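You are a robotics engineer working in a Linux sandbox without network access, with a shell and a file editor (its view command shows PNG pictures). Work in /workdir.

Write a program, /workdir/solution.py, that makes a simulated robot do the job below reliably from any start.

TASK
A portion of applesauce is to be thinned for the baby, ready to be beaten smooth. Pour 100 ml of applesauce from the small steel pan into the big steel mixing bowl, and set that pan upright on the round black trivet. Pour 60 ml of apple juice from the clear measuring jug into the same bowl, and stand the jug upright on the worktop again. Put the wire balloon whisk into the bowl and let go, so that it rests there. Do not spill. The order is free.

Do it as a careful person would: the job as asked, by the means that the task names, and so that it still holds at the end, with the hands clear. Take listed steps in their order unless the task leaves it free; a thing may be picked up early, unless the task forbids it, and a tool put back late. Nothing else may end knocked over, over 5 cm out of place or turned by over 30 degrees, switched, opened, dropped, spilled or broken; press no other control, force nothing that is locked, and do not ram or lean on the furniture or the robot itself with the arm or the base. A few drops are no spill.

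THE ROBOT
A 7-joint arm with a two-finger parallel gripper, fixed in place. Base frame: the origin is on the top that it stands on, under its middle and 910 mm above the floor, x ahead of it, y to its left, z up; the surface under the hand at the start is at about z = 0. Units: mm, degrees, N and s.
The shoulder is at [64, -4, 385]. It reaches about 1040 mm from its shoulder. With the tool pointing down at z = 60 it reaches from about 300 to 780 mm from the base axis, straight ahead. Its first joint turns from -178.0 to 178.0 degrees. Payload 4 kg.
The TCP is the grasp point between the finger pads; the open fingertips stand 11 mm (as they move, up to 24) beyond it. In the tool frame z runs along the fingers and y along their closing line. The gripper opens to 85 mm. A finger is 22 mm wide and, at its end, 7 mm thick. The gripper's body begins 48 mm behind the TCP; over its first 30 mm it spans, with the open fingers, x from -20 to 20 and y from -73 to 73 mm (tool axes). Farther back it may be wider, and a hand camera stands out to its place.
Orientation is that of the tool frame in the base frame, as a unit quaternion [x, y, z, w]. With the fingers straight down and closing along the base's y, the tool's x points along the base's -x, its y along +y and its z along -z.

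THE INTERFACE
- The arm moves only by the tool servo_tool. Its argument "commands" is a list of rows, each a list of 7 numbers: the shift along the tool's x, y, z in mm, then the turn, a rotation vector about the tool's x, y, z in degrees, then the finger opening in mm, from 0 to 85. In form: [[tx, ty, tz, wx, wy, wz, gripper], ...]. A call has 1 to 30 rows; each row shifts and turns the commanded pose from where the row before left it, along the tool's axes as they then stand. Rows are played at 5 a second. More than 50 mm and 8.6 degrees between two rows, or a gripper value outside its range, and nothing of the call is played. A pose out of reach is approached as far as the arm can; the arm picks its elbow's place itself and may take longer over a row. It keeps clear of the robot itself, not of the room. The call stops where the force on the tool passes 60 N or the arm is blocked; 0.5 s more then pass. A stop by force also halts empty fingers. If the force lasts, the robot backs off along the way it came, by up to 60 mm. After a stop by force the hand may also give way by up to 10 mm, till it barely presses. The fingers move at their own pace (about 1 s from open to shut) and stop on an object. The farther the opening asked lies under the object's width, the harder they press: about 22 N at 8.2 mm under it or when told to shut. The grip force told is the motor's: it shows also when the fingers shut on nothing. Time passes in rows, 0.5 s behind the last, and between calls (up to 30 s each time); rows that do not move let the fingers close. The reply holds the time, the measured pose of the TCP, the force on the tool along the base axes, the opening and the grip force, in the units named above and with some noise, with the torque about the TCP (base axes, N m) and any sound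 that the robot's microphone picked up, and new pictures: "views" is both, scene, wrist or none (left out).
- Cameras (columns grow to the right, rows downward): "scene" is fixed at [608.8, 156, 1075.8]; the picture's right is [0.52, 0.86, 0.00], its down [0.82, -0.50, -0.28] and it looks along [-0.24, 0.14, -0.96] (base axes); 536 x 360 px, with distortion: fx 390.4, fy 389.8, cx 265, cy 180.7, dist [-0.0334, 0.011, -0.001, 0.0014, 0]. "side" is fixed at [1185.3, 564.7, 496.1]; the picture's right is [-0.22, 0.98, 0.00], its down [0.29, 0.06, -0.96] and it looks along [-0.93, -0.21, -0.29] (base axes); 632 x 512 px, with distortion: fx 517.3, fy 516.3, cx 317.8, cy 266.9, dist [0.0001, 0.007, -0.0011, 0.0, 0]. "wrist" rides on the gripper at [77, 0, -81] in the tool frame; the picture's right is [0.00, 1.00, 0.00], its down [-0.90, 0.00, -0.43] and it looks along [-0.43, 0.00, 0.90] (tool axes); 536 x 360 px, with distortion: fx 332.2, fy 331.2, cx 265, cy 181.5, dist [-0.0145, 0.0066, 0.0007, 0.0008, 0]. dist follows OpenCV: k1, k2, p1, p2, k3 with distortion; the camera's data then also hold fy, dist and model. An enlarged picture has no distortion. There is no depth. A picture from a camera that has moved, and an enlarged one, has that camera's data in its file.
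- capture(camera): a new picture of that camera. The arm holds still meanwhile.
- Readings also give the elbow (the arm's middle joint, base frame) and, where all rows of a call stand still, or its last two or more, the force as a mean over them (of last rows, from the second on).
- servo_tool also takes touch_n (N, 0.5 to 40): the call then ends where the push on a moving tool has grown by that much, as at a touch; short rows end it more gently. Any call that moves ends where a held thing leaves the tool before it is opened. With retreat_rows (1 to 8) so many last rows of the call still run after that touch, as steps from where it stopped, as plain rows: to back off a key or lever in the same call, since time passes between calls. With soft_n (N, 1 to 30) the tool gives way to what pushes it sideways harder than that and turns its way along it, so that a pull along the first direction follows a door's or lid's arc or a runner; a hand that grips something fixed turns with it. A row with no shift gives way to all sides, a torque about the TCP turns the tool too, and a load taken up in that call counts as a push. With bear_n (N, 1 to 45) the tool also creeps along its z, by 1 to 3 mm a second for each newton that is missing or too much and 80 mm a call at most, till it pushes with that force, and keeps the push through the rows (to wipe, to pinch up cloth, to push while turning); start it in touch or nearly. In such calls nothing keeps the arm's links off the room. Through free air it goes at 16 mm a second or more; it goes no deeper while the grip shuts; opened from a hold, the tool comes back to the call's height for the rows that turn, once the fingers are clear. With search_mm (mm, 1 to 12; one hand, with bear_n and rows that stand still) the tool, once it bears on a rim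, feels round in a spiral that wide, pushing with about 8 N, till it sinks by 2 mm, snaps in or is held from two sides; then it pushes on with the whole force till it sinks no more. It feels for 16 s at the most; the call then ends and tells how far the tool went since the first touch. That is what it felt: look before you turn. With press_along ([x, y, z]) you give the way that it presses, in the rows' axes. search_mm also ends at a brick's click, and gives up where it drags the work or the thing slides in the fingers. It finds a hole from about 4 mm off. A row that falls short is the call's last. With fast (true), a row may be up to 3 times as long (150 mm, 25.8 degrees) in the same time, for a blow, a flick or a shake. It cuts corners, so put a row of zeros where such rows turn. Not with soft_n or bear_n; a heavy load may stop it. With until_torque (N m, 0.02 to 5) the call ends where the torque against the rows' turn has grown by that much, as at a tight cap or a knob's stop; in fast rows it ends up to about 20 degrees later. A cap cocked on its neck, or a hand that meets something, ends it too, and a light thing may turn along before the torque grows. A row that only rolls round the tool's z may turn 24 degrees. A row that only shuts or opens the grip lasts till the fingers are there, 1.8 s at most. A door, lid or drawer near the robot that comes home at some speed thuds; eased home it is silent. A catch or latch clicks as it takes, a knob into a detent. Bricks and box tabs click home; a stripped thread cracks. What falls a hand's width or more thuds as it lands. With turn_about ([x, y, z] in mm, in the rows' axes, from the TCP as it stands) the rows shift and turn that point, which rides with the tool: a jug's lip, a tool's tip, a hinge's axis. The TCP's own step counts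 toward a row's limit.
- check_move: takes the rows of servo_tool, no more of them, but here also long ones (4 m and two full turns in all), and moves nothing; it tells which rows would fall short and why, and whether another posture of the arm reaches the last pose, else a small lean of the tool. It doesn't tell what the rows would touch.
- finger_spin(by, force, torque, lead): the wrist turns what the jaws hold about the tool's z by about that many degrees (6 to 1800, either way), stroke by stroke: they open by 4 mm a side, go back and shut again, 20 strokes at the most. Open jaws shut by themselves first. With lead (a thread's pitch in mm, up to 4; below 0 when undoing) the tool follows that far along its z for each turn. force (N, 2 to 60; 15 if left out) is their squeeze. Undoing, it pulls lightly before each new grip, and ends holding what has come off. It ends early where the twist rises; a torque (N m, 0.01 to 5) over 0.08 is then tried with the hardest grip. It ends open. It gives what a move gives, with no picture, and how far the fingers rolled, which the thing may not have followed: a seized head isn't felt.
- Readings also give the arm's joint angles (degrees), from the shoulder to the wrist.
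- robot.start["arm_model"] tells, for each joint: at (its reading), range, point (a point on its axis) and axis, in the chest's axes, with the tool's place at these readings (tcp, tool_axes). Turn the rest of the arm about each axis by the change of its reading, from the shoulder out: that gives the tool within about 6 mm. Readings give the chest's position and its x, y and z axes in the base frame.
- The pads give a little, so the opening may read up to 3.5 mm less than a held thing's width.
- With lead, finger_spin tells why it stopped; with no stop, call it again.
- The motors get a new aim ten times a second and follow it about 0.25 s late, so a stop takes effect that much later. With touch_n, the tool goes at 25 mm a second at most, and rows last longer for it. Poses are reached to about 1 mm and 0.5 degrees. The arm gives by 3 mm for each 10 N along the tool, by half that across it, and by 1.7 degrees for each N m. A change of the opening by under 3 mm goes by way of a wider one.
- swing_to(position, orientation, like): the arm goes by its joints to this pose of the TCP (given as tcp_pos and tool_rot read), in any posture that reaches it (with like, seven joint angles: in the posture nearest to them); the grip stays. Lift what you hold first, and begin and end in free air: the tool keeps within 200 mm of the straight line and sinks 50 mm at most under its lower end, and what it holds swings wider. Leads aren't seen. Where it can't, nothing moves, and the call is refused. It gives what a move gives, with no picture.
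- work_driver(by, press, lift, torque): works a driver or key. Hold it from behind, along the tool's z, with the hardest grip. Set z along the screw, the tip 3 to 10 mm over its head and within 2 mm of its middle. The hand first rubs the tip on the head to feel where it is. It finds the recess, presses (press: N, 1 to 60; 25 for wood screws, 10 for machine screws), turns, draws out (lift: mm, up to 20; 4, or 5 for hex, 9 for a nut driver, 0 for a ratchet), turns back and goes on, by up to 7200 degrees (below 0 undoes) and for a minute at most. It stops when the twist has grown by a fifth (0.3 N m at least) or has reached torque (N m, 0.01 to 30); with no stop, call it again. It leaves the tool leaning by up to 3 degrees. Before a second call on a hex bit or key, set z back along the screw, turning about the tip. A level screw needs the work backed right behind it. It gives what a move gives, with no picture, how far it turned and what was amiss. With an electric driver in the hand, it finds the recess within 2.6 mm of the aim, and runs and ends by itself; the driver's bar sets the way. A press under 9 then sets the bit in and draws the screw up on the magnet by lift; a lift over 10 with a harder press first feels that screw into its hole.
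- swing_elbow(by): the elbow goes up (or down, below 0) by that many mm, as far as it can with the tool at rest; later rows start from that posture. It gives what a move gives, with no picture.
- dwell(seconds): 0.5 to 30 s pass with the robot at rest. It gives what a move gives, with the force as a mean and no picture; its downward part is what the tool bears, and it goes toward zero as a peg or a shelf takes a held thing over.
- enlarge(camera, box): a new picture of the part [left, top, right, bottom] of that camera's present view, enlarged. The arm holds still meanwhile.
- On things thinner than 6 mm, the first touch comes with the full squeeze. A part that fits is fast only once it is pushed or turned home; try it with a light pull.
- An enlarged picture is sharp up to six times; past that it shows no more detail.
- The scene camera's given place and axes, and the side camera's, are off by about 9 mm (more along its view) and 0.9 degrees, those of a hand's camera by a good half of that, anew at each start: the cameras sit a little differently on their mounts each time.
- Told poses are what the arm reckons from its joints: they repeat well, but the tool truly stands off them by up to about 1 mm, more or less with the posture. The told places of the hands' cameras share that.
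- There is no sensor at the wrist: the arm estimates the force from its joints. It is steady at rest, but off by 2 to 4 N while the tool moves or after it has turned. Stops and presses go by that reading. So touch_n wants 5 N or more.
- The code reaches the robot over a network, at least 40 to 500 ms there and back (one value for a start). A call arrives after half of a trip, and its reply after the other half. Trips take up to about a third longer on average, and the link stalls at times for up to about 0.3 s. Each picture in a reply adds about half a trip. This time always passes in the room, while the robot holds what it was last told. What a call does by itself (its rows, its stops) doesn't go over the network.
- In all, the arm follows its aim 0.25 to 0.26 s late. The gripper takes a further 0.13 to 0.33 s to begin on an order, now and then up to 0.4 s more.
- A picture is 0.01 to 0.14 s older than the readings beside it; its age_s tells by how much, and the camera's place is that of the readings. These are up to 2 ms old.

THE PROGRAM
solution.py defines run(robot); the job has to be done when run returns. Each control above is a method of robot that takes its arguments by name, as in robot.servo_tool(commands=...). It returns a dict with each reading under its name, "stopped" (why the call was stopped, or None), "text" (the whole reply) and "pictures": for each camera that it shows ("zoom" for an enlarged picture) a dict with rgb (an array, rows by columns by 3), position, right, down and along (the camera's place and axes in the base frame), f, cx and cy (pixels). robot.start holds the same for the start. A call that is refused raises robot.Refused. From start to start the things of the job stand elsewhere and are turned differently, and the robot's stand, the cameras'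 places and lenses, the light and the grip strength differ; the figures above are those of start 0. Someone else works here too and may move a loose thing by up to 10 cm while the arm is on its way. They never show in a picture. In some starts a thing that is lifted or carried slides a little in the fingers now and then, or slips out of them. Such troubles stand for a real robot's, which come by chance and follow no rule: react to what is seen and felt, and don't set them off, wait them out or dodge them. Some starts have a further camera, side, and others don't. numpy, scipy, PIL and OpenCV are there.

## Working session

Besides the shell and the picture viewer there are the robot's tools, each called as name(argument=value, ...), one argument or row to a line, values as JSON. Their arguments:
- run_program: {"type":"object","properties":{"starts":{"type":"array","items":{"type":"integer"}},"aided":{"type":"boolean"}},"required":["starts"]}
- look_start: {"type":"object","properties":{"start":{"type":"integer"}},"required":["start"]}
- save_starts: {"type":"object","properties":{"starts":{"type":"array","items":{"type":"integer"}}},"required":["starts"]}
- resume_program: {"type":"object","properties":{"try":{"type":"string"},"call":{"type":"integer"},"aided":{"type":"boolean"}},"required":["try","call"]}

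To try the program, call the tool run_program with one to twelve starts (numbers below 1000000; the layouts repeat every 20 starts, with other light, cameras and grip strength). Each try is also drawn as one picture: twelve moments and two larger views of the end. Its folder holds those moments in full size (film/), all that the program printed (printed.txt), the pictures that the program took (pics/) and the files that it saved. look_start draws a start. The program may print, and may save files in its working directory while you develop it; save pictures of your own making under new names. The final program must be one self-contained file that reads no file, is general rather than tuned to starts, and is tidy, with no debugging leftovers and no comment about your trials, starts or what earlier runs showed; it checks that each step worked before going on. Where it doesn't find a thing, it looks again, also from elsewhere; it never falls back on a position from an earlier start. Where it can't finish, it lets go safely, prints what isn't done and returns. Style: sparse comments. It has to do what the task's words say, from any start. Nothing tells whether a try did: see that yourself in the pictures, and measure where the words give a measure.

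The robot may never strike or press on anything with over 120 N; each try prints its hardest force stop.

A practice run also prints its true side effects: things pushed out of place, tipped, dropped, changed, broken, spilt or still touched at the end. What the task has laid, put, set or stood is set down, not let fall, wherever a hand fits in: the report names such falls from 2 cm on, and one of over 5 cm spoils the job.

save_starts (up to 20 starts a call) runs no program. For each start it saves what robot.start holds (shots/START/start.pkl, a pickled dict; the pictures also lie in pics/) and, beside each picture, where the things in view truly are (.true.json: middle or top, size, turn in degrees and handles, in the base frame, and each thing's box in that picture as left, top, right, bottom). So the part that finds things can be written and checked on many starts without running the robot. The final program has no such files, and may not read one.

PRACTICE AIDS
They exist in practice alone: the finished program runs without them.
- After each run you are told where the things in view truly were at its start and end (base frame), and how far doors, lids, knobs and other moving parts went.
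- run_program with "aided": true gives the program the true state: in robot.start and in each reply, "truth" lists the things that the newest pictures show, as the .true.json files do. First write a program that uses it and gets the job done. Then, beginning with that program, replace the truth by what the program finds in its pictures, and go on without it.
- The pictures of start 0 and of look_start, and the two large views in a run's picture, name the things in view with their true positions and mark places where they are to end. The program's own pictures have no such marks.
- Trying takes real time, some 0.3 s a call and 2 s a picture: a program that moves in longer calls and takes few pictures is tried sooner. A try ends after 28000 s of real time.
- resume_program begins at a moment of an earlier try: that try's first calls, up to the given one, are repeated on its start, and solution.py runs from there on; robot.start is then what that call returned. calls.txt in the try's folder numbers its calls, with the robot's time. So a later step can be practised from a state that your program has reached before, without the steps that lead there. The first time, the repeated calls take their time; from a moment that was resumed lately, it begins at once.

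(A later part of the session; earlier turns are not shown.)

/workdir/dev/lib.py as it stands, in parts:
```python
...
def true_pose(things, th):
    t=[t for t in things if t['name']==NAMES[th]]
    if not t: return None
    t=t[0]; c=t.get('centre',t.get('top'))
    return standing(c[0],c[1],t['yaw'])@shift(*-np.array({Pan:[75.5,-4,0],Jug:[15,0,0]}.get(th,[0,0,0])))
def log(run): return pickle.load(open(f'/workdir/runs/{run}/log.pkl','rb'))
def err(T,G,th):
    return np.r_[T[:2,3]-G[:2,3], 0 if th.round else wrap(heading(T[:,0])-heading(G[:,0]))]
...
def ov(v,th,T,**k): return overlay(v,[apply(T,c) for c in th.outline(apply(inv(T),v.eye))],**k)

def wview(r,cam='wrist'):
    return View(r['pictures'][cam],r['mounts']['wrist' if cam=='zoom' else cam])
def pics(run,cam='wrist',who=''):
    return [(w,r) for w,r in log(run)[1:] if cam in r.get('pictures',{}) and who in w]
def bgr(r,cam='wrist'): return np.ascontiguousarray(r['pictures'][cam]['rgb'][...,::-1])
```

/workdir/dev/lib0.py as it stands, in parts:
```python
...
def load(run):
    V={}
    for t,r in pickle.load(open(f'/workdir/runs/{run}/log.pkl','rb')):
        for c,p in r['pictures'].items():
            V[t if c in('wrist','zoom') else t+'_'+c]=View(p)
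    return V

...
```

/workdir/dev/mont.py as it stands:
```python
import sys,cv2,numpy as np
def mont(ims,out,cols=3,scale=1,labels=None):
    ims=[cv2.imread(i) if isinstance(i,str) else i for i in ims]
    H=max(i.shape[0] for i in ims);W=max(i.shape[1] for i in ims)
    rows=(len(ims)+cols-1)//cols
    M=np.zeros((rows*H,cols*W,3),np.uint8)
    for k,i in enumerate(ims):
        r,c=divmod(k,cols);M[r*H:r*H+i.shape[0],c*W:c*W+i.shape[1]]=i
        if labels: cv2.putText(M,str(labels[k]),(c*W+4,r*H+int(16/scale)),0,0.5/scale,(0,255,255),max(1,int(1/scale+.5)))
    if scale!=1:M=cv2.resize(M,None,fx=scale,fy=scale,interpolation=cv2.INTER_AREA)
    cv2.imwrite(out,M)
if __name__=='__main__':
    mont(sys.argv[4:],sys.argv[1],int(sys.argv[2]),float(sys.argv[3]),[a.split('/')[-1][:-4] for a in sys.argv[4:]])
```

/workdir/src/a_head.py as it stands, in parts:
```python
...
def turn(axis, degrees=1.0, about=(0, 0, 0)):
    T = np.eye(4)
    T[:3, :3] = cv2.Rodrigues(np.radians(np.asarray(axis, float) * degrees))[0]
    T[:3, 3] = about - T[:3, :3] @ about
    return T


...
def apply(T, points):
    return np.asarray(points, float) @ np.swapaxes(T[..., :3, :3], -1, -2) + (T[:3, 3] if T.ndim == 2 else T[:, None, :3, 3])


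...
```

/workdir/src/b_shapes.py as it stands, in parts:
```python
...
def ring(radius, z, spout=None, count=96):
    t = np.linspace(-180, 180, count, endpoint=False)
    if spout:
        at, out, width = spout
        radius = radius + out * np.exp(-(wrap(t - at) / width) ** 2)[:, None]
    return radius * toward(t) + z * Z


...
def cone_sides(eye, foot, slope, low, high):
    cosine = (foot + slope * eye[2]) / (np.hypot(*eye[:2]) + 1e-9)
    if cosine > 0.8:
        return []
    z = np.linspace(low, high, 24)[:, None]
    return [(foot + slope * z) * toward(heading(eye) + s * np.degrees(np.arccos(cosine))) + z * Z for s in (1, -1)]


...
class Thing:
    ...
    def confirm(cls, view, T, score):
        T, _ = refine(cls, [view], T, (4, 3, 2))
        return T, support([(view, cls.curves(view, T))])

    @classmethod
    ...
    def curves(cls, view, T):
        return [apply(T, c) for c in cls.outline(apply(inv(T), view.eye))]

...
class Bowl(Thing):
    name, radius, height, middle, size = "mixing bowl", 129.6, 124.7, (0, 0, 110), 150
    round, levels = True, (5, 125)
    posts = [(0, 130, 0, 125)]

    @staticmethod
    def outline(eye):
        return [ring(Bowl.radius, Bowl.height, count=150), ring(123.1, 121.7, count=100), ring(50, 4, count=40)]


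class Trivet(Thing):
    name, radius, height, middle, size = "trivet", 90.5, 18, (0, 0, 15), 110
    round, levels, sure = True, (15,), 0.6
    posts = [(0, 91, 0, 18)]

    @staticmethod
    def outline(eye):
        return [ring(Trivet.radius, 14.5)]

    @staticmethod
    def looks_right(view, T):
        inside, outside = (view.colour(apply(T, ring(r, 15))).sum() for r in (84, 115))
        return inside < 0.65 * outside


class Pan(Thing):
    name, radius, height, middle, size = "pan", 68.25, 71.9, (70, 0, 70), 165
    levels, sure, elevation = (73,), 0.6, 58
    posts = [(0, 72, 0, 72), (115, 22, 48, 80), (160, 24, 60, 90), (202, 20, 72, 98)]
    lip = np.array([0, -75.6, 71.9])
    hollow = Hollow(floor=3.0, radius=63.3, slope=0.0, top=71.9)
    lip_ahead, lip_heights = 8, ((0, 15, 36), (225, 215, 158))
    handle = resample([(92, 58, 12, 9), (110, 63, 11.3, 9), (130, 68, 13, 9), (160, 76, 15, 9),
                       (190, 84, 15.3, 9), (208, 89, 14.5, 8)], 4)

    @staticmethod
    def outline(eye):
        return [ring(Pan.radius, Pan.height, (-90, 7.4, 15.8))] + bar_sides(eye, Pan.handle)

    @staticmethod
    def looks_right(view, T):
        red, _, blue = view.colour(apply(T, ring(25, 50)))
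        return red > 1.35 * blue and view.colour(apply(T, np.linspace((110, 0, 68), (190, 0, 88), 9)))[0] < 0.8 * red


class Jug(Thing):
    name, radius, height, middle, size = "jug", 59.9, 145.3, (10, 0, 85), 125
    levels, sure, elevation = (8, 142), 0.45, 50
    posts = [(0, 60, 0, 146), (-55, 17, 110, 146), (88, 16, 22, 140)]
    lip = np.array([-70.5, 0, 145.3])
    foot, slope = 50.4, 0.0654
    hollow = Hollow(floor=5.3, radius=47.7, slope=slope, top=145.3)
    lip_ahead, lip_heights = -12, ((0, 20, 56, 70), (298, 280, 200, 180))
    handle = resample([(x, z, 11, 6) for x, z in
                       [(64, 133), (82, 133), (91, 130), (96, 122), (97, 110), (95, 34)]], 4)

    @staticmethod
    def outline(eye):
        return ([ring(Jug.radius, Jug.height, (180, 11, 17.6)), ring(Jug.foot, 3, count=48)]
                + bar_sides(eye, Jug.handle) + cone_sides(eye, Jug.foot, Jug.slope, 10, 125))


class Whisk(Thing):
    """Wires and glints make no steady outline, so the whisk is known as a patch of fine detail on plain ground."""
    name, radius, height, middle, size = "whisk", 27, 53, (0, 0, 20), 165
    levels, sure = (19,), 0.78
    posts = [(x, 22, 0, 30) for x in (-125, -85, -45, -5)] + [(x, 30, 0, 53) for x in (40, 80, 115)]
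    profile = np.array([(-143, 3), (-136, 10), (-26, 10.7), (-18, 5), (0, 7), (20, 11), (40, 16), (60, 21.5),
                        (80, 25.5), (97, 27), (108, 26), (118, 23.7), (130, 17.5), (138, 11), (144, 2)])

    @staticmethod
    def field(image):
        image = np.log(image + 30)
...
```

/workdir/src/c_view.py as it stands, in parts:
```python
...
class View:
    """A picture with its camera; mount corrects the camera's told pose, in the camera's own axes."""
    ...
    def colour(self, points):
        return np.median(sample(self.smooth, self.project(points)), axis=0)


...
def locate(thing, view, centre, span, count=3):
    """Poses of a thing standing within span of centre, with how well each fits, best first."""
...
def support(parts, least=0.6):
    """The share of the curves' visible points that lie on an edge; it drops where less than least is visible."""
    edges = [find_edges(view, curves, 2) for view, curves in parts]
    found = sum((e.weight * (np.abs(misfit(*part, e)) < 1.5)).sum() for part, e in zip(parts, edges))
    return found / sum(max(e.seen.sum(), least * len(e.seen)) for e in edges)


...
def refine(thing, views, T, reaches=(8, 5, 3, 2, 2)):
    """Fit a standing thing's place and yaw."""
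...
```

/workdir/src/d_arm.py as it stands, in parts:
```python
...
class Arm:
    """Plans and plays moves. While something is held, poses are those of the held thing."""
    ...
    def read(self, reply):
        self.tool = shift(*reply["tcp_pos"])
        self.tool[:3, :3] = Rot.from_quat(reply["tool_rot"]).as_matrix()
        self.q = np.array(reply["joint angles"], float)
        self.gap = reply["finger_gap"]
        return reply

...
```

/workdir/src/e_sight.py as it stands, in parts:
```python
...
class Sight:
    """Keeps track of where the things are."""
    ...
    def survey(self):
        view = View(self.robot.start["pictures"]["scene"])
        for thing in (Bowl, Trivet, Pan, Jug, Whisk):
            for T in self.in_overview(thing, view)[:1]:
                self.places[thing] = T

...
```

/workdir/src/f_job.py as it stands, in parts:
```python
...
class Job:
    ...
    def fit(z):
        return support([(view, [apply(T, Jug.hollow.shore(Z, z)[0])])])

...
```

View /tmp/m.png

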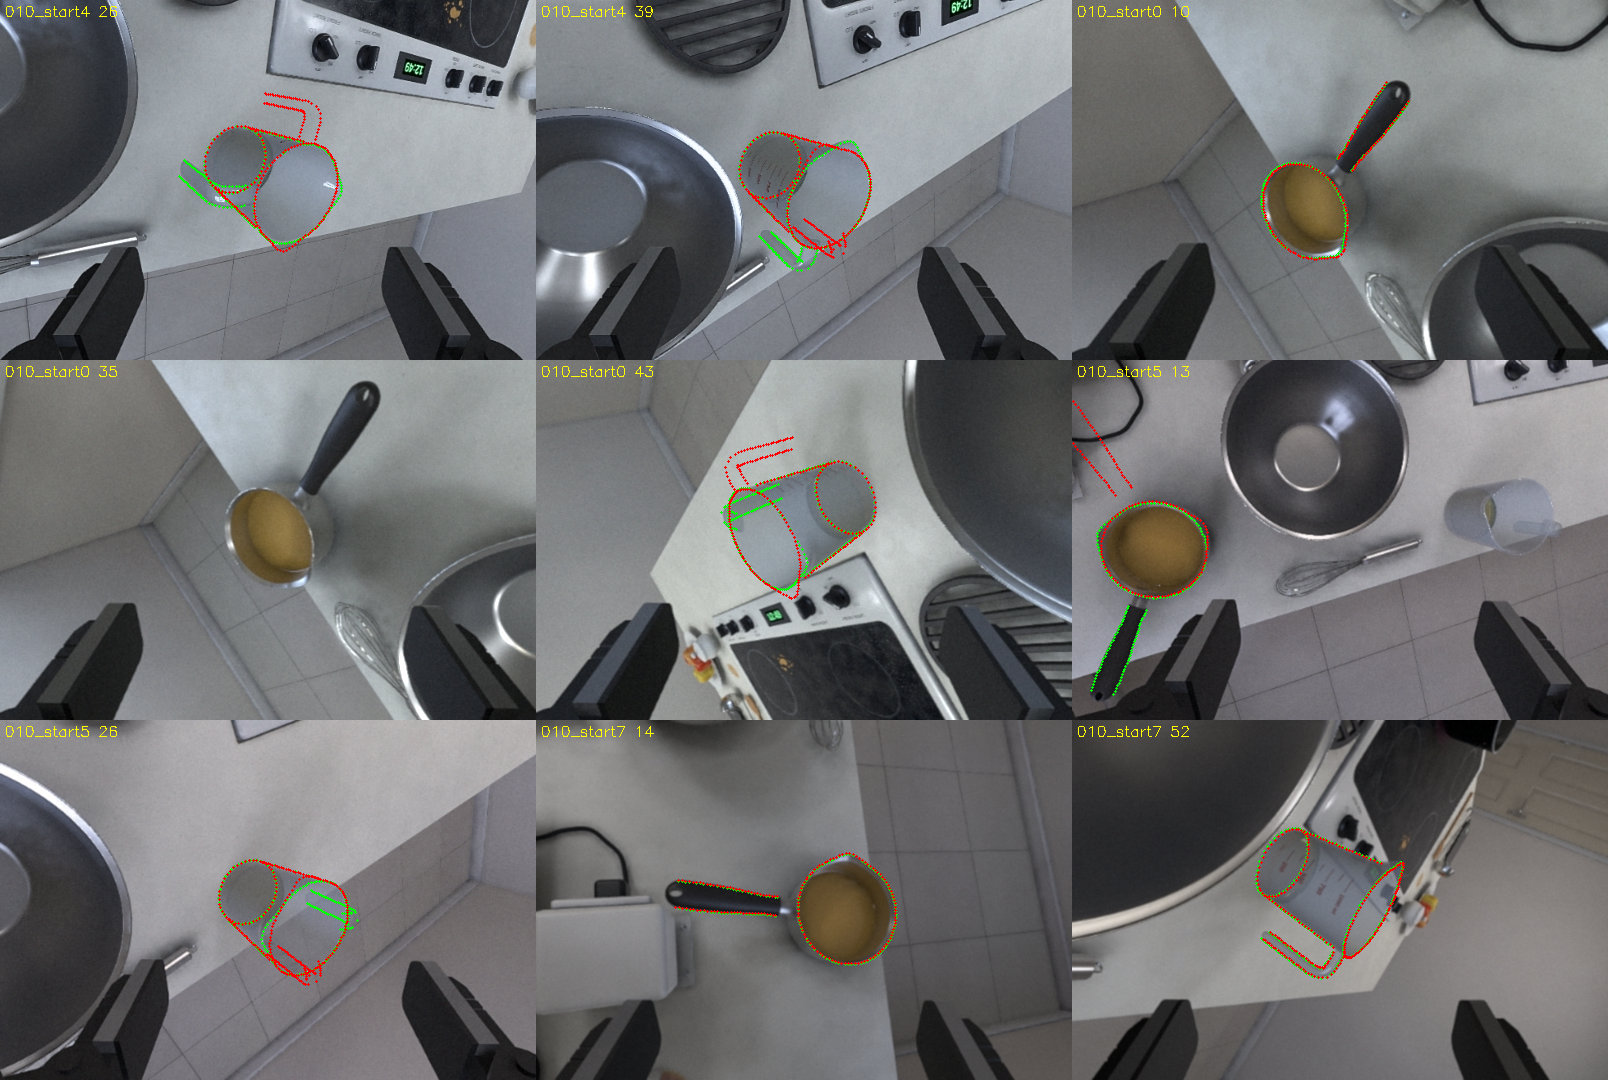

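```bash
cd /workdir && python3 - <<'E'
p='src/b_shapes.py'; s=open(p).read()
s=s.replace('''        T, _ = refine(cls, [view], T, (4, 3, 2))
        return T, support([(view, cls.curves(view, T))])
''','''        def fit(T):
            return support([(view, cls.curves(view, T))])

        poses = [refine(cls, [view], T, (4, 3, 2))[0]]
        if not cls.round and fit(poses[0]) > 0.5 * cls.sure:
            turned = [poses[0] @ turn(Z, yaw) for yaw in np.arange(0, 360, cls.yaw_step)]
            fits = np.array([fit(T) for T in turned])
            fits *= fits == ndimage.maximum_filter1d(fits, 7, mode="wrap")
            poses += [refine(cls, [view], turned[k], (3, 2))[0] for k in np.argsort(-fits)[:3]]
        return max(((T, fit(T)) for T in poses), key=lambda item: item[1])
''')
s=s.replace('''    name, radius, height, middle, size = "pan", 68.25, 71.9, (70, 0, 70), 165
    levels, sure, elevation = (73,), 0.6, 58
''','''    name, radius, height, middle = "pan", 68.25, 71.9, (70, 0, 70)
    levels, sure, elevation, yaw_step = (73,), 0.7, 58, 1.5
''')
s=s.replace('''    name, radius, height, middle, size = "jug", 59.9, 145.3, (10, 0, 85), 125
    levels, sure, elevation = (8, 142), 0.45, 50
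''','''    name, radius, height, middle = "jug", 59.9, 145.3, (10, 0, 85)
    levels, sure, elevation, yaw_step = (8, 142), 0.5, 55, 3
''')
s=s.replace('name, radius, height, middle, size = "mixing bowl", 129.6, 124.7, (0, 0, 110), 150','name, radius, height, middle = "mixing bowl", 129.6, 124.7, (0, 0, 110)')
s=s.replace('name, radius, height, middle, size = "trivet", 90.5, 18, (0, 0, 15), 110','name, radius, height, middle = "trivet", 90.5, 18, (0, 0, 15)')
s=s.replace('name, radius, height, middle, size = "whisk", 27, 53, (0, 0, 20), 165','name, middle = "whisk", (0, 0, 20)')
s=s.replace("return red > 1.35 * blue and view.colour(apply(T, np.linspace((110, 0, 68), (190, 0, 88), 9)))[0] < 0.8 * red","return red > 1.35 * blue")
s=s.replace('''cone_sides(eye, Jug.foot, Jug.slope, 10, 125))
''','''cone_sides(eye, Jug.foot, Jug.slope, 10, 125))

    @staticmethod
    def looks_right(view, T):
        red, _, blue = view.colour(apply(T, ring(35, 120)))
        return red < 1.5 * blue
''')
open(p,'w').write(s)
E
cat > dev/t9.py <<'E'
from lib import *
if sys.argv[1]=='scene':
  for s in range(20):
    st=pickle.load(open(f'../shots/{s}/start.pkl','rb')); tr=json.load(open(f'../shots/{s}/pics/000_scene.true.json'))['things']
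    v=View(st['pictures']['scene']); o=f'{s} '
    for th in (Pan,Jug):
        t=time.time(); G=true_pose(tr,th); f=locate(th,v,np.array([410,250,0.]),650)
        o+=f"{th.name} {[(err(T,G,th).round().astype(int).tolist(),float(round(s,2))) for T,s in f]} {time.time()-t:.1f}s | "
    print(o)
else:
  for run in sys.argv[1:]:
    for w,r in pics(run,who='find'):
        th=Pan if 'take_pan' in w else Jug if 'take_jug' in w else None
        if th is None: continue
        v=wview(r); G=true_pose(r['truth'],th)
        if G is None: continue
        t=time.time(); f=locate(th,v,G[:3,3],150)
        print(run,r['n'],th.name,[(err(T,G,th).round().astype(int).tolist(),float(round(s,2))) for T,s in f[:2]],'true %.2f'%support([(v,th.curves(v,refine(th,[v],G,(4,3,2))[0]))]),th.looks_right(v,G),'%.1f'%(time.time()-t))
E
cd dev; export OMP_NUM_THREADS=1 OPENBLAS_NUM_THREADS=1; (python3 t9.py scene > /tmp/a.txt & python3 t9.py 010_start{4,0,5,7} > /tmp/b.txt; wait); cat /tmp/a.txt /tmp/b.txt | sed 's/, /,/g;s/010_start//'
```

```text
0 pan [([-15,7,0],0.95)] 5.5s | jug [([-11,12,0],0.88),([-159,-598,75],0.48),([-375,-713,-78],0.25)] 5.3s | 
1 pan [([2,-13,0],0.95)] 3.3s | jug [([4,-23,-1],0.86),([-100,-335,76],0.48),([-234,-611,66],0.47)] 5.5s | 
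2 pan [([12,7,0],0.95),([-361,-431,96],0.46)] 4.7s | jug [([10,1,-2],0.78),([-167,-600,168],0.36),([-167,-476,-157],0.36)] 6.3s | 
3 pan [([22,-19,0],0.92)] 5.0s | jug [([13,-18,0],0.83),([-123,-612,132],0.39),([-416,-1042,57],0.35)] 7.3s | 
4 pan [([-2,1,1],0.89)] 5.4s | jug [([-7,-10,-2],0.68),([-107,-310,-144],0.42),([-256,-146,-149],0.41)] 7.3s | 
5 pan [([-18,-4,0],0.95)] 3.6s | jug [([-16,-11,1],0.78),([268,-422,171],0.41),([359,-424,-27],0.29)] 5.6s | 
6 pan [([-6,-3,1],0.99)] 4.4s | jug [([-10,-10,-1],0.8),([-400,-799,-153],0.4),([-279,-449,77],0.36)] 5.9s | 
7 pan [] 2.9s | jug [([8,-3,0],0.86),([-26,-346,176],0.45),([323,-979,-98],0.39)] 5.9s | 
8 pan [([-13,-2,1],0.98)] 4.5s | jug [([-15,-9,-3],0.74),([-277,-611,154],0.43),([-500,-819,-104],0.36)] 6.2s | 
9 pan [([0,15,1],0.84)] 3.4s | jug [([-6,10,0],0.87),([367,-467,37],0.41),([-287,-463,-157],0.35)] 5.5s | 
10 pan [([-9,23,0],0.92),([-3,586,-168],0.55)] 7.6s | jug [([-9,21,0],0.86),([-63,-295,18],0.49),([-183,-552,117],0.24)] 6.8s | 
11 pan [([-9,-5,0],0.96)] 3.3s | jug [([-3,-3,1],0.91),([-382,-861,-54],0.4),([-251,-507,-46],0.39)] 4.8s | 
12 pan [([-1,-5,0],0.78)] 3.5s | jug [([-4,-13,0],0.89),([-575,76,176],0.47),([-78,-296,-49],0.44)] 4.8s | 
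13 pan [([-3,-2,1],0.95),([-444,-488,124],0.34)] 4.1s | jug [([-4,-4,0],0.83),([-211,-624,-139],0.52),([-69,-387,-61],0.38)] 6.5s | 
14 pan [([-8,-21,1],0.99)] 5.9s | jug [([-9,-19,2],0.87),([-366,-851,97],0.46),([-239,-618,-121],0.38)] 8.4s | 
15 pan [([23,-5,0],0.91)] 4.1s | jug [([13,-2,-1],0.94),([-92,-433,-64],0.64),([-590,64,58],0.5)] 7.2s | 
16 pan [([1,16,1],0.95)] 5.1s | jug [([-1,18,1],0.91),([-122,-296,-169],0.56),([-437,-830,31],0.36)] 6.4s | 
17 pan [([-8,8,0],0.92)] 6.3s | jug [([-12,8,1],0.82),([-273,-114,99],0.49),([-202,-813,59],0.38)] 7.5s | 
18 pan [([12,10,-1],1.0)] 5.5s | jug [([14,22,0],0.9),([-190,-471,-113],0.39),([-192,-591,23],0.24)] 8.1s | 
19 pan [([-17,-8,0],0.95)] 6.2s | jug [([-14,-11,0],0.91),([-353,-861,-127],0.54),([-100,-333,-37],0.47)] 7.4s | 
4 13 pan [([-1,1,0],0.74)] true 0.74 True 3.0
4 16 pan [([0,0,0],0.97)] true 0.97 True 2.7
4 19 pan [] true 0.00 False 2.4
4 22 pan [] true 0.35 False 2.7
4 26 jug [([-1,1,-1],0.75),([119,-18,-99],0.24)] true 0.76 True 1.4
4 39 jug [([0,0,1],0.84),([-93,-49,-151],0.32)] true 0.84 True 1.7
4 52 jug [([-1,0,0],0.75),([-91,-38,-116],0.31)] true 0.74 True 1.8
4 65 jug [([-1,0,0],0.86),([1,-129,-42],0.23)] true 0.86 True 1.4
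4 74 jug [([-1,0,0],0.86),([8,-115,-31],0.21)] true 0.86 True 1.4
4 87 jug [([-1,0,1],0.62),([-88,83,-66],0.18)] true 0.62 True 1.5
4 97 jug [([-1,1,-1],0.74),([20,-115,-69],0.24)] true 0.74 True 1.4
4 110 jug [([0,0,1],0.8),([146,-38,-119],0.24)] true 0.80 True 1.4
4 123 jug [([0,0,1],0.78),([12,-126,-177],0.18)] true 0.78 True 1.5
4 136 jug [([0,1,1],0.84),([-145,-26,-127],0.38999998569488525)] true 0.84 True 2.3
4 149 jug [([0,0,2],0.78),([-146,-30,40],0.22)] true 0.78 True 1.5
4 158 jug [([0,1,0],0.73),([-152,-68,109],0.47)] true 0.72 True 2.5
4 171 jug [([0,0,0],0.77),([-144,-91,-7],0.48)] true 0.77 True 1.9
4 184 jug [([0,0,0],0.82),([-146,-85,111],0.4399999976158142)] true 0.82 True 1.8
0 10 pan [([-2,2,1],0.94)] true 0.93 True 2.9
0 15 pan [([0,2,0],0.92)] true 0.93 True 3.5
0 20 pan [([-1,2,1],0.94)] true 0.94 True 2.6
0 25 pan [([0,2,1],0.95)] true 0.94 True 2.4
0 30 pan [([-2,2,1],0.95)] true 0.96 True 2.6
0 35 jug [] true 0.00 True 0.9
0 38 jug [] true 0.00 True 0.9
0 40 jug [([-112,-91,-138],0.10000000149011612),([-28,-111,110],0.05999999865889549)] true 0.00 True 1.0
0 43 jug [([-1,0,1],0.76),([16,-120,131],0.14)] true 0.76 True 1.6
0 57 jug [([-1,0,-1],0.75),([-138,77,122],0.18)] true 0.75 True 1.6
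0 70 jug [([0,1,0],0.75),([69,96,-87],0.2)] true 0.75 True 1.4
0 83 jug [([-1,1,-1],0.75),([-71,-102,18],0.12)] true 0.74 True 1.4
0 96 jug [([-1,1,-1],0.76),([67,-94,-97],0.1)] true 0.77 True 1.5
0 109 jug [([-1,0,0],0.7),([-125,-91,-29],0.35)] true 0.70 True 2.1
0 120 jug [([-1,0,0],0.76),([-125,-90,-27],0.37)] true 0.76 True 1.9
5 11 pan [([-2,0,0],0.97)] true 0.97 True 2.8
5 13 pan [([-2,1,0],0.97),([49,-45,147],0.09)] true 0.97 True 2.8
5 16 pan [([-1,0,0],0.96)] true 0.97 True 2.3
5 19 pan [] true 0.00 False 2.2
5 22 pan [] true 0.00 False 1.8
5 26 jug [([0,0,-1],0.6),([-91,73,-60],0.17)] true 0.61 True 1.4
5 39 jug [([0,1,0],0.75),([-98,-49,120],0.3)] true 0.75 True 2.0
5 52 jug [([0,0,0],0.69),([115,54,-171],0.19)] true 0.68 True 1.6
5 65 jug [([-1,0,0],0.67),([-83,-152,71],0.19)] true 0.67 True 1.7
5 78 jug [([0,0,0],0.72),([116,-42,-51],0.16)] true 0.72 True 1.6
5 93 jug [([0,0,-1],0.7),([131,-48,-80],0.26)] true 0.70 True 2.0
5 106 jug [([-1,0,0],0.69),([66,-92,71],0.14)] true 0.69 True 1.5
7 12 pan [([-1,1,-1],0.75),([29,52,88],0.02)] true 0.75 True 2.3
7 14 pan [([-1,2,0],0.95)] true 0.94 True 2.3
7 26 pan [([-37,-21,60],0.32),([-8,3,78],0.32)] true 0.94 True 2.3
7 29 pan [([0,-1,0],0.94),([24,-69,177],0.01)] true 0.97 True 2.6
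7 33 pan [] true 0.00 False 1.9
7 36 pan [([-2,0,0],0.98)] true 0.97 True 2.5
7 39 pan [] true 0.00 False 2.3
7 42 pan [([-1,0,0],0.95),([22,-73,176],0.02)] true 0.96 True 3.2
7 45 pan [([-3,0,0],0.86),([-12,-32,-116],0.46000000834465027)] true 0.86 True 3.9
7 52 jug [([0,4,1],0.79),([-113,39,-44],0.36)] true 0.79 True 2.0
7 60 jug [([-62,34,-85],0.23000000417232513),([41,-136,75],0.12)] true 0.58 True 1.1
7 62 jug [([-2,1,1],0.65),([-10,-59,112],0.34)] true 0.66 True 2.1
7 64 jug [([-2,0,1],0.8199999928474426),([-13,-151,1],0.13)] true 0.82 True 1.4
7 67 jug [([-12,-149,-174],0.22),([-128,-111,-4],0.19)] true 0.35 True 1.0
7 69 jug [] true 0.00 True 0.9
7 71 jug [] true 0.00 True 1.1
7 74 jug [([0,1,2],0.83),([-148,-150,144],0.27)] true 0.83 True 1.7
7 79 jug [([0,1,1],0.83),([-83,-57,-5],0.18)] true 0.83 True 1.4
7 86 jug [([0,1,1],0.81),([-138,-68,-6],0.21)] true 0.80 True 1.4
7 91 jug [([0,1,2],0.84),([-83,-57,-4],0.19)] true 0.84 True 1.4
```

```bash
cd /workdir/dev; export OMP_NUM_THREADS=1 OPENBLAS_NUM_THREADS=1; python3 - <<'E'
from lib import *
for run in ('010_start0','010_start4','010_start5','010_start7'):
    st=log(run)[0][1]
    class R: start=st
    a=Arm(R); S=Sight(R,a); t=time.time(); S.survey()
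    print(run,{th.name:err(T,true_pose(st['truth'],th),th).round() for th,T in S.places.items()},time.time()-t)
ims=[];lab=[]
for run,ns in (('010_start7',(26,29,60,67,96,99)),('010_start4',(196,204,206)),('010_start0',(131,133,138))):
    for w,r in pics(run):
        if r['n'] in ns:
            th=Pan if 'take_pan' in w else Jug if 'jug' in w else Whisk
            v=wview(r); G=true_pose(r['truth'],th)
            if th is Whisk:
                f=locate(th,v,G[:3,3],150); print(run,r['n'],w[-30:],[(err(T,G,th).round(),round(s,2)) for T,s in f],r['joint angles'])
                ims.append(bgr(r))
            else: ims.append(ov(v,th,G))
            lab.append(f"{run} {r['n']}")
mont(ims,'/tmp/m.png',3,1,lab)
E
grep -v "trivet moved" ../runs/010_start7/out.txt | sed 's/  */ /g' | cut -c1-200 | head -50
```

```text
010_start0 {'mixing bowl': array([-13.,  10.,   0.]), 'trivet': array([-16.,  15.,   0.]), 'pan': array([-15.,   7.,   0.]), 'jug': array([-11.,  12.,   0.]), 'whisk': array([-16.,   9.,  -1.])} 13.065647840499878
010_start4 {'mixing bowl': array([-1., -8.,  0.]), 'trivet': array([  2., -13.,   0.]), 'pan': array([-2.,  1.,  1.]), 'jug': array([ -7., -10.,  -2.]), 'whisk': array([-6., -2.,  2.])} 16.568028450012207
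010_start5 {'mixing bowl': array([-11.,  -8.,   0.]), 'trivet': array([-10., -11.,   0.]), 'pan': array([-18.,  -4.,  -0.]), 'jug': array([-16., -11.,   1.]), 'whisk': array([-19.,  -8.,   1.])} 10.555302381515503
010_start7 {'mixing bowl': array([ 4., -1.,  0.]), 'trivet': array([ 8., -3.,  0.]), 'jug': array([ 7., -3., -0.]), 'whisk': array([ 2., -2.,  3.])} 14.143307209014893
010_start7 96 main>_run_code>whisk>find>look [(array([ 0., -2.,  1.]), np.float32(1.0)), (array([  92., -130.,   20.]), np.float32(0.3)), (array([ 60., 136.,   4.]), np.float32(0.3))] [160.5, -26.8, 130.3, 118.9, 148.7, -15.4, -105.6]
010_start7 99 main>_run_code>whisk>find>look [(array([0., 6., 3.]), np.float32(0.99)), (array([-32.,   0.,  20.]), np.float32(0.92)), (array([ -78., -126.,  110.]), np.float32(0.41))] [153.8, -21.9, 119.4, 102.2, 162.8, -67.6, -59.9]
010_start4 196 main>_run_code>whisk>find>look [(array([0., 0., 1.]), np.float32(1.05)), (array([104., -62., -90.]), np.float32(0.44)), (array([  62., -146., -142.]), np.float32(0.28))] [0.6, 52.4, -63.7, 69.5, 24.6, 76.9, 111.6]
010_start4 204 main>_run_code>whisk>find>look [(array([0., 0., 1.]), np.float32(0.78)), (array([-94., -86., 119.]), np.float32(0.65)), (array([-60., 130.,  39.]), np.float32(0.47))] [9.5, 44.1, -37.9, 68.8, 3.6, 74.0, 126.1]
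010_start4 206 main>_run_code>whisk>find>look [(array([-104.,  -84.,  103.]), np.float32(0.72)), (array([ -14., -150.,  170.]), np.float32(0.67)), (array([-4.,  6.,  5.]), np.float32(0.67))] [-1.2, 34.9, -41.3, 87.2, -0.1, 66.5, 129.7]
010_start0 131 main>_run_code>whisk>find>look [(array([-2.,  0.,  3.]), np.float32(0.86)), (array([-50., -16.,  27.]), np.float32(0.24)), (array([ 56., 150.,   4.]), np.float32(0.2))] [63.6, 38.0, 7.5, 71.0, 17.6, 75.4, -140.9]
010_start0 133 main>_run_code>whisk>take>look [(array([120.,  16., 173.]), np.float32(0.38)), (array([ 8., 66.,  1.]), np.float32(0.12)), (array([ 66., -38., -84.]), np.float32(0.07))] [52.5, 73.2, 5.8, 32.9, 2.6, 82.8, -138.3]
010_start0 138 main>_run_code>whisk>find>look [(array([ 2., -2.,  1.]), np.float32(0.71)), (array([ -52., -150.,  137.]), np.float32(0.44)), (array([-36.,  32.,  33.]), np.float32(0.37))] [63.0, 38.6, 9.4, 70.1, 16.5, 75.5, -139.8]
 #2 t18 cpu0.6 find trivet err [-0.9 -1.8 0. ] yaw 0.0 tilt 0.0/0 q[ 53 42 -29 70 -3 73 131]
 #7 t28 run_module_as_main>_run_code>raise_elbow: None ['out of reach, approached as far as the arm can: row 1'] F[-1.3, 0.0, 0.0]
 #9 t32 cpu0.6 find mixing bowl err [-0.6 0.4 0. ] yaw 0.0 tilt 0.0/0 q[ 6 0 -18 118 -41 58 116]
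 #14 t49 cpu11.0 find pan err [0.1 0.9 0. ] yaw 0.0 tilt 0.0/0 q[-32 5 19 124 -38 72 158]
 #19 t66 cpu0.1 take pan pitch 90 err [-1.4 1.1 0. ] yaw 0.5 tilt 0.0/0 gap 24.8 F 35.8 q[ 6 44 -2 131 15 6 150]
 #24 t91 cpu0.0 let_go q[ 27 47 63 96 -45 67 -20]
 #31 t114 >find>guesses>aim>straighten>raise_elbow: None ['out of reach, approached as far as the arm can: row 1'] F[0.6, -1.7, -2.0]
applesauce: the pan was not found
Not done: applesauce
 #46 t197 run_module_as_main>_run_code>raise_elbow: None ['out of reach, approached as far as the arm can: row 1'] F[-0.6, 1.0, -1.7]
 #48 t202 cpu0.7 find mixing bowl err [-0.3 0.3 0. ] yaw 0.0 tilt 0.0/0 q[ 144 -18 133 115 -22 67 -149]
 #50 t206 take_jug>find>aim>straighten>raise_elbow: None ['out of reach, approached as far as the arm can: row 1'] F[-0.6, 0.0, -2.0]
 #52 t211 cpu2.0 find jug err [-0.3 3.8 0. ] yaw 0.7 tilt 0.0/0 q[ 173 -65 126 93 -16 41 -146]
apple_juice: the jug's handle stays out of reach
 #53 t214 run_module_as_main>_run_code>raise_elbow: None ['out of reach, approached as far as the arm can: row 1'] F[-1.8, 1.3, -2.4]
 #55 t219 le_juice>find>aim>straighten>raise_elbow: None ['out of reach, approached as far as the arm can: row 1'] F[-0.3, 0.0, -2.2]
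 #57 t223 cpu1.0 find mixing bowl err [-0.4 0.1 0. ] yaw 0.0 tilt 0.0/0 q[ 130 -19 46 126 42 59 -146]
 #74 t293 cpu40.1 find jug err [0. 1.2 0. ] yaw 1.5 tilt 0.0/0 q[ 174 -103 69 126 122 56 -33]
apple_juice: the jug's handle stays out of reach
 #77 t302 cpu0.7 find mixing bowl err [-0.5 0.4 0. ] yaw 0.0 tilt 0.0/0 q[153 -23 118 102 163 -68 -61]
 #79 t307 cpu1.7 find jug err [-0.5 0.9 0. ] yaw 1.5 tilt 0.0/0 q[168 -73 100 118 127 12 -52]
apple_juice: the jug's handle stays out of reach
 #80 t312 run_module_as_main>_run_code>raise_elbow: None ['out of reach, approached as far as the arm can: row 1'] F[-0.4, -1.5, -0.4]
 #82 t320 le_juice>find>aim>straighten>raise_elbow: None ['out of reach, approached as far as the arm can: row 1'] F[0.5, 0.8, -3.9]
 #84 t324 cpu0.9 find mixing bowl err [-0.4 0.6 0. ] yaw 0.0 tilt 0.0/0 q[137 -47 64 120 33 52 38]
 #86 t329 cpu2.0 find jug err [-0.2 1.3 0. ] yaw 1.2 tilt 0.0/0 q[161 -86 116 123 58 -17 40]
apple_juice: the jug's handle stays out of reach
 #87 t333 run_module_as_main>_run_code>raise_elbow: None ['out of reach, approached as far as the arm can: row 1'] F[0.5, -3.9, -0.2]
 #89 t338 cpu1.1 find mixing bowl err [-0.7 0.5 0. ] yaw 0.0 tilt 0.0/0 q[146 4 129 120 136 -64 -56]
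 #91 t342 cpu1.8 find jug err [-0.5 1.2 0. ] yaw 1.2 tilt 0.0/0 q[168 -75 98 119 123 15 -47]
apple_juice: the jug's handle stays out of reach
Not done: apple_juice
 #92 t347 run_module_as_main>_run_code>raise_elbow: None ['out of reach, approached as far as the arm can: row 1'] F[-0.8, -1.6, -1.8]
 #94 t351 cpu0.6 find mixing bowl err [-0.6 0.5 0. ] yaw 0.0 tilt 0.0/0 q[108 -11 74 120 152 -51 -75]
 #96 t356 cpu2.5 find whisk err [-0.1 -2.1 0. ] yaw 1.1 tilt 0.0/0 q[ 160 -27 130 119 149 -15 -106]
whisk: the arm finds no clear way
 #97 t360 run_module_as_main>_run_code>raise_elbow: None ['out of reach, approached as far as the arm can: row 1'] F[0.4, -0.8, -2.5]
 #99 t365 cpu0.8 find mixing bowl err [-0.7 0.7 0. ] yaw 0.0 tilt 0.0/0 q[154 -22 119 102 163 -68 -60]
 #101 t370 cpu2.3 find whisk err [-0.1 -2.1 0. ] yaw 1.1 tilt 0.0/0 q[163 -25 135 119 141 -17 -98]
whisk: the arm finds no clear way
 #102 t374 run_module_as_main>_run_code>raise_elbow: None ['out of reach, approached as far as the arm can: row 1'] F[1.9, -0.8, -1.3]
 #104 t378 cpu1.0 find mixing bowl err [-0.4 0.3 0. ] yaw 0.0 tilt 0.0/0 q[145 4 127 120 136 -64 -57]
 #106 t382 cpu1.8 find whisk err [-0.1 -2.1 0. ] yaw 1.1 tilt 0.0/0 q[164 -25 136 119 139 -18 -96]
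whisk: the arm finds no clear way
 #107 t385 run_module_as_main>_run_code>raise_elbow: None ['out of reach, approached as far as the arm can: row 1'] F[0.3, -2.1, -3.1]
 #109 t389 cpu0.7 find mixing bowl err [-0.5 0.7 0. ] yaw 0.0 tilt 0.0/0 q[148 4 130 120 137 -64 -56]
 #111 t393 cpu2.1 find whisk err [-0.1 -2.1 0. ] yaw 1.1 tilt 0.0/0 q[164 -25 136 119 139 -18 -96]
whisk: the arm finds no clear way
 #112 t397 run_module_as_main>_run_code>raise_elbow: None ['out of reach, approached as far as the arm can: row 1'] F[-0.4, -0.6, -0.5]
 #114 t401 cpu0.8 find mixing bowl err [-0.5 0.6 0. ] yaw 0.0 tilt 0.0/0 q[146 4 128 120 137 -64 -56]
```

View /tmp/m.png

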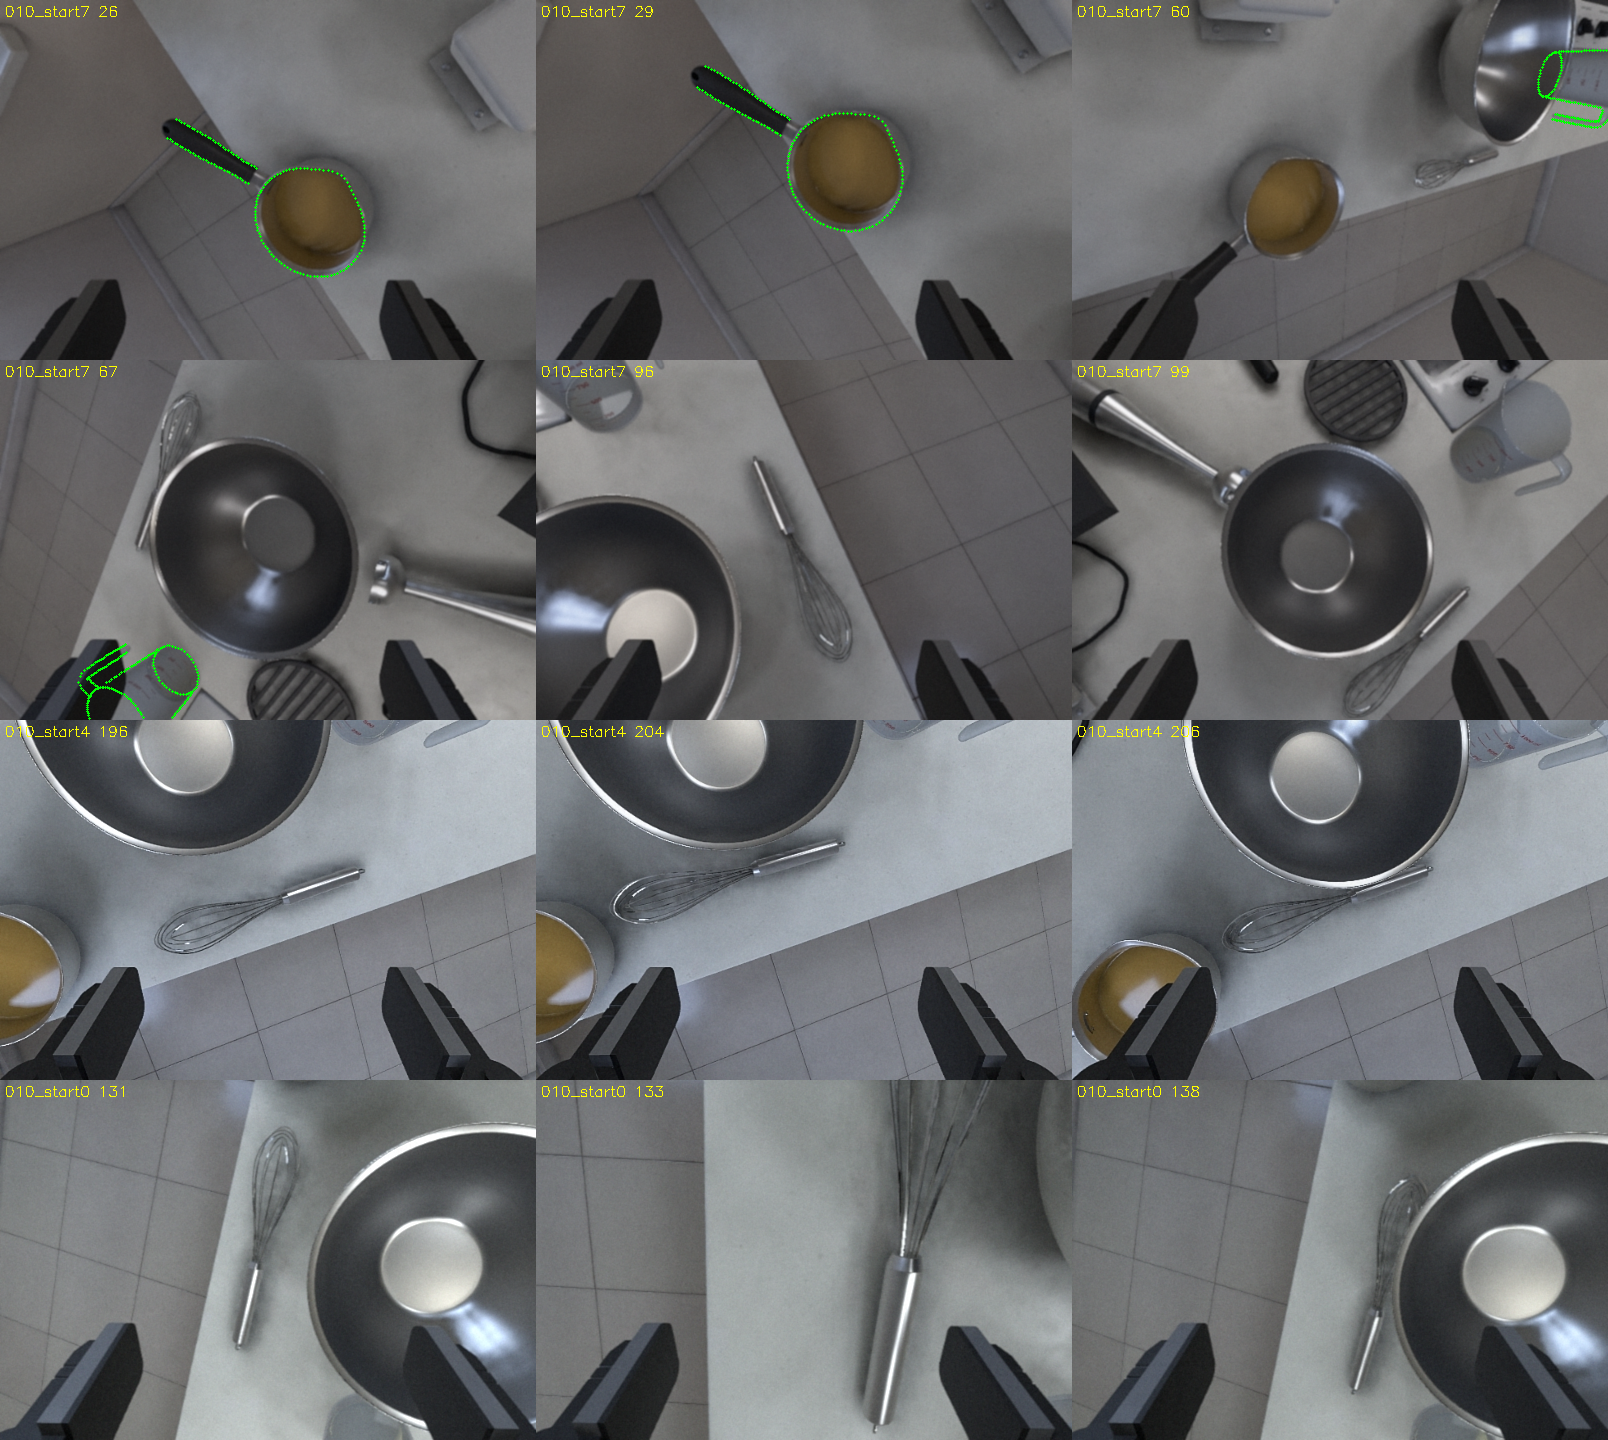

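```bash
cd /workdir/dev; export OMP_NUM_THREADS=1; grep -h swing ../runs/00[89]*/out.txt | head -12 | cut -c1-170; grep -h refused ../runs/00*/out.txt | head -3 | cut -c1-400; grep -B1 -h swing_to ../runs/008_start1/calls.txt | cut -c1-60 | head -12; python3 - <<'E'
from lib import *
for run in ('010_start0','010_start4','010_start7'):
    L=log(run); last=L[0][1]; k=0
    for w,r in L[1:]:
        if r['call']=='swing_elbow' and k<4: k+=1; print(r['n'],last['joint angles'],last['elbow'],'->',r['joint angles'],r['elbow'],round(r['time']-last['time'],1))
        if 'joint angles' in r: last=r
E
for s in 0 4 5; do grep -v "trivet moved" ../runs/010_start$s/out.txt | grep -E "whisk|bowl moved" | sed 's/  */ /g' | cut -c1-200 | head -12; done
```

```text
swing [ 43.  37. -19.  89.   1.  25.  21.] [43.5, 37.3, -19.0, 88.8, 0.9, 25.3, 20.5] 24.1 None [-0.1  0.1  0.1]
swing [ 81.  41.  21.  80. 172. -30. 168.] [80.4, 41.1, 20.1, 80.7, 173.3, -29.1, 166.5] 26.3 None [-0.3  0.3  0.5]
swing [ 51.  42. -16.  79.  12.  29.  -0.] [50.8, 42.2, -16.6, 78.5, 12.6, 29.2, -0.2] 26.0 None [ 0.  -0.1 -0.2]
swing [ 40.  39. -16.  85. -18.  33.  53.] [38.3, 39.4, -17.4, 84.6, -16.4, 32.9, 51.2] 24.3 None [-0.5 -0.1  0.1]
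swing [ 40.  43. -15.  76. -17.  38.  53.] [39.5, 43.6, -16.8, 76.0, -15.0, 38.1, 51.5] 22.3 None [ 0.3  0.3 -0. ]
swing [61. 54.  1. 50. -4. 66. 18.] [60.3, 53.9, 0.5, 50.1, -3.5, 66.6, 18.2] 6.7 None [-0.3 -0.3  0.3]
swing [56. 54. -2. 50. -4. 67. 32.] [56.1, 54.0, -3.4, 50.1, -2.5, 67.5, 31.9] 3.3 None [-0.   0.3  0.1]
swing [ 52.  55. -13.  50.   6.  68.  28.] [51.7, 55.0, -15.2, 49.5, 8.0, 67.8, 27.0] 6.5 None [-0.3 -0.1 -0.1]
swing [56. 60. -3. 36. -3. 75. 34.] [56.1, 60.4, -3.2, 36.5, -3.1, 74.9, 34.3] 3.1 None [-0.2  0.3  1.1]
10 15.4 s enlarge
11 24.1 s swing_to
11 [46.4, 12.7, -21.4, 113.2, 29.4, 74.2, 149.1] [127.0, 61.1, 795.9] -> [46.4, 12.7, -21.4, 113.2, 29.4, 74.2, 149.1] [127.0, 61.1, 795.9] 5.0
16 [44.9, 13.4, -20.1, 112.1, 29.5, 73.6, 150.4] [130.8, 63.1, 795.1] -> [44.9, 13.4, -20.1, 112.1, 29.5, 73.6, 150.5] [132.0, 62.9, 795.0] 4.9
21 [46.5, 13.5, -18.0, 111.9, 29.3, 73.5, 150.4] [130.0, 66.0, 794.0] -> [46.5, 13.5, -18.0, 111.9, 29.3, 73.5, 150.4] [129.9, 65.9, 794.9] 4.9
26 [46.4, 13.6, -18.5, 111.7, 29.3, 74.0, 150.6] [131.0, 65.8, 794.2] -> [46.4, 13.6, -18.5, 111.7, 29.3, 74.0, 150.6] [131.0, 65.8, 794.2] 4.4
1 [-1.4, 26.3, -41.9, 80.3, 17.5, 80.0, 139.3] [242.0, -11.1, 763.9] -> [2.1, 24.9, -35.8, 80.4, 14.5, 79.3, 141.9] [234.0, 0.1, 768.0] 20.2
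8 [14.4, 26.5, -49.6, 95.3, -12.6, 52.1, 104.1] [239.0, 38.1, 763.9] -> [30.2, 20.9, -25.1, 95.8, -27.4, 55.8, 116.6] [190.0, 69.0, 779.0] 2.4
93 [45.6, 54.1, -15.7, 58.7, -7.3, 71.7, 101.7] [301.9, 239.0, 633.1] -> [51.7, 52.9, -1.2, 59.1, -19.3, 73.3, 108.5] [272.0, 260.0, 638.0] 1.4
180 [99.4, 48.4, 27.7, 72.5, -3.6, 56.8, -70.5] [13.9, 313.0, 661.9] -> [96.5, 47.6, 21.8, 72.3, 1.8, 56.7, -74.3] [30.0, 311.0, 667.1] 1.1
7 [27.9, 21.1, -27.5, 96.1, -26.4, 55.3, 115.8] [193.9, 64.0, 778.1] -> [27.9, 21.1, -27.5, 96.1, -26.4, 55.3, 115.8] [193.9, 64.0, 778.1] 1.8
31 [84.1, 57.0, 97.3, 108.6, -56.6, 85.9, -104.0] [108.9, 352.9, 608.0] -> [52.5, 22.3, 25.6, 107.9, -12.2, 52.2, -150.6] [164.0, 124.9, 772.9] 3.4
46 [131.0, -27.6, 138.3, 67.9, 38.0, 100.0, -149.9] [198.0, -133.1, 760.0] -> [136.4, -25.7, 148.9, 67.7, 33.5, 97.6, -146.3] [201.8, -111.0, 765.1] 8.3
50 [153.8, -25.7, 141.2, 108.1, 19.5, 53.1, -140.5] [228.0, -64.0, 766.0] -> [160.2, -23.6, 150.6, 108.2, 14.3, 51.8, -135.2] [222.2, -39.9, 772.0] 1.4
 #131 t344 cpu2.3 find whisk err [-1.8 -0.7 0. ] yaw 2.6 tilt 0.0/0 q[ 64 38 8 71 18 75 -141]
 !! #132 t350 whisk moved [510. 420. 27.] -90.0 -> [467. 442. 18.] -102.0 tilt 106
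 !! #133 t350 whisk moved [467. 442. 18.] -102.0 -> [447. 450. 14.] -91.0 tilt 171
whisk: the whisk is no longer where it was
 #143 t371 cpu5.9 find whisk err [ 4.1 -0.7 13. ] yaw 2.1 tilt 0.0/172 q[ 65 29 2 86 23 62 -126]
 !! #148 t384 whisk moved [448. 450. 14.] -91.0 -> [451. 450. 14.] -89.0 tilt 172
 #148 t384 cpu0.1 take whisk pitch 90 err [ 1.1 -0.7 13. ] yaw 0.1 tilt 0.0/172 gap 20.9 F 22.1 q[ 55 76 1 44 -2 61 -143]
 !! #158 t399 steel mixing bowl moved [309. 391. 63.] -90.0 -> [308. 394. 65.] -90.0 tilt 4
 !! #159 t401 steel mixing bowl moved [308. 394. 65.] -90.0 -> [310. 390. 63.] -90.0 tilt 0
 !! #159 t401 whisk moved [270. 445. 86.] -60.0 -> [276. 440. 87.] -58.0 tilt 148
 !! #59 t206 steel mixing bowl moved [307. 387. 63.] -88.0 -> [299. 384. 63.] -79.0 tilt 0
 #196 t519 cpu1.7 find whisk err [ 0.2 -0.5 0. ] yaw 1.1 tilt 0.0/0 q[ 1 52 -64 70 25 77 112]
 !! #197 t525 whisk moved [510. 420. 27.] -90.0 -> [468. 369. 27.] -91.0 tilt 0
 !! #198 t526 whisk moved [468. 369. 27.] -91.0 -> [456. 353. 27.] -91.0 tilt 0
whisk: the whisk is no longer where it was
whisk: the whisk was not found
Not done: whisk
 !! #72 t229 steel mixing bowl moved [310. 390. 63.] -90.0 -> [297. 383. 63.] -76.0 tilt 0
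 !! #87 t262 steel mixing bowl moved [297. 382. 63.] -77.0 -> [293. 376. 65.] -77.0 tilt 3
 !! #88 t265 steel mixing bowl moved [293. 376. 65.] -77.0 -> [296. 374. 63.] -77.0 tilt 0
```

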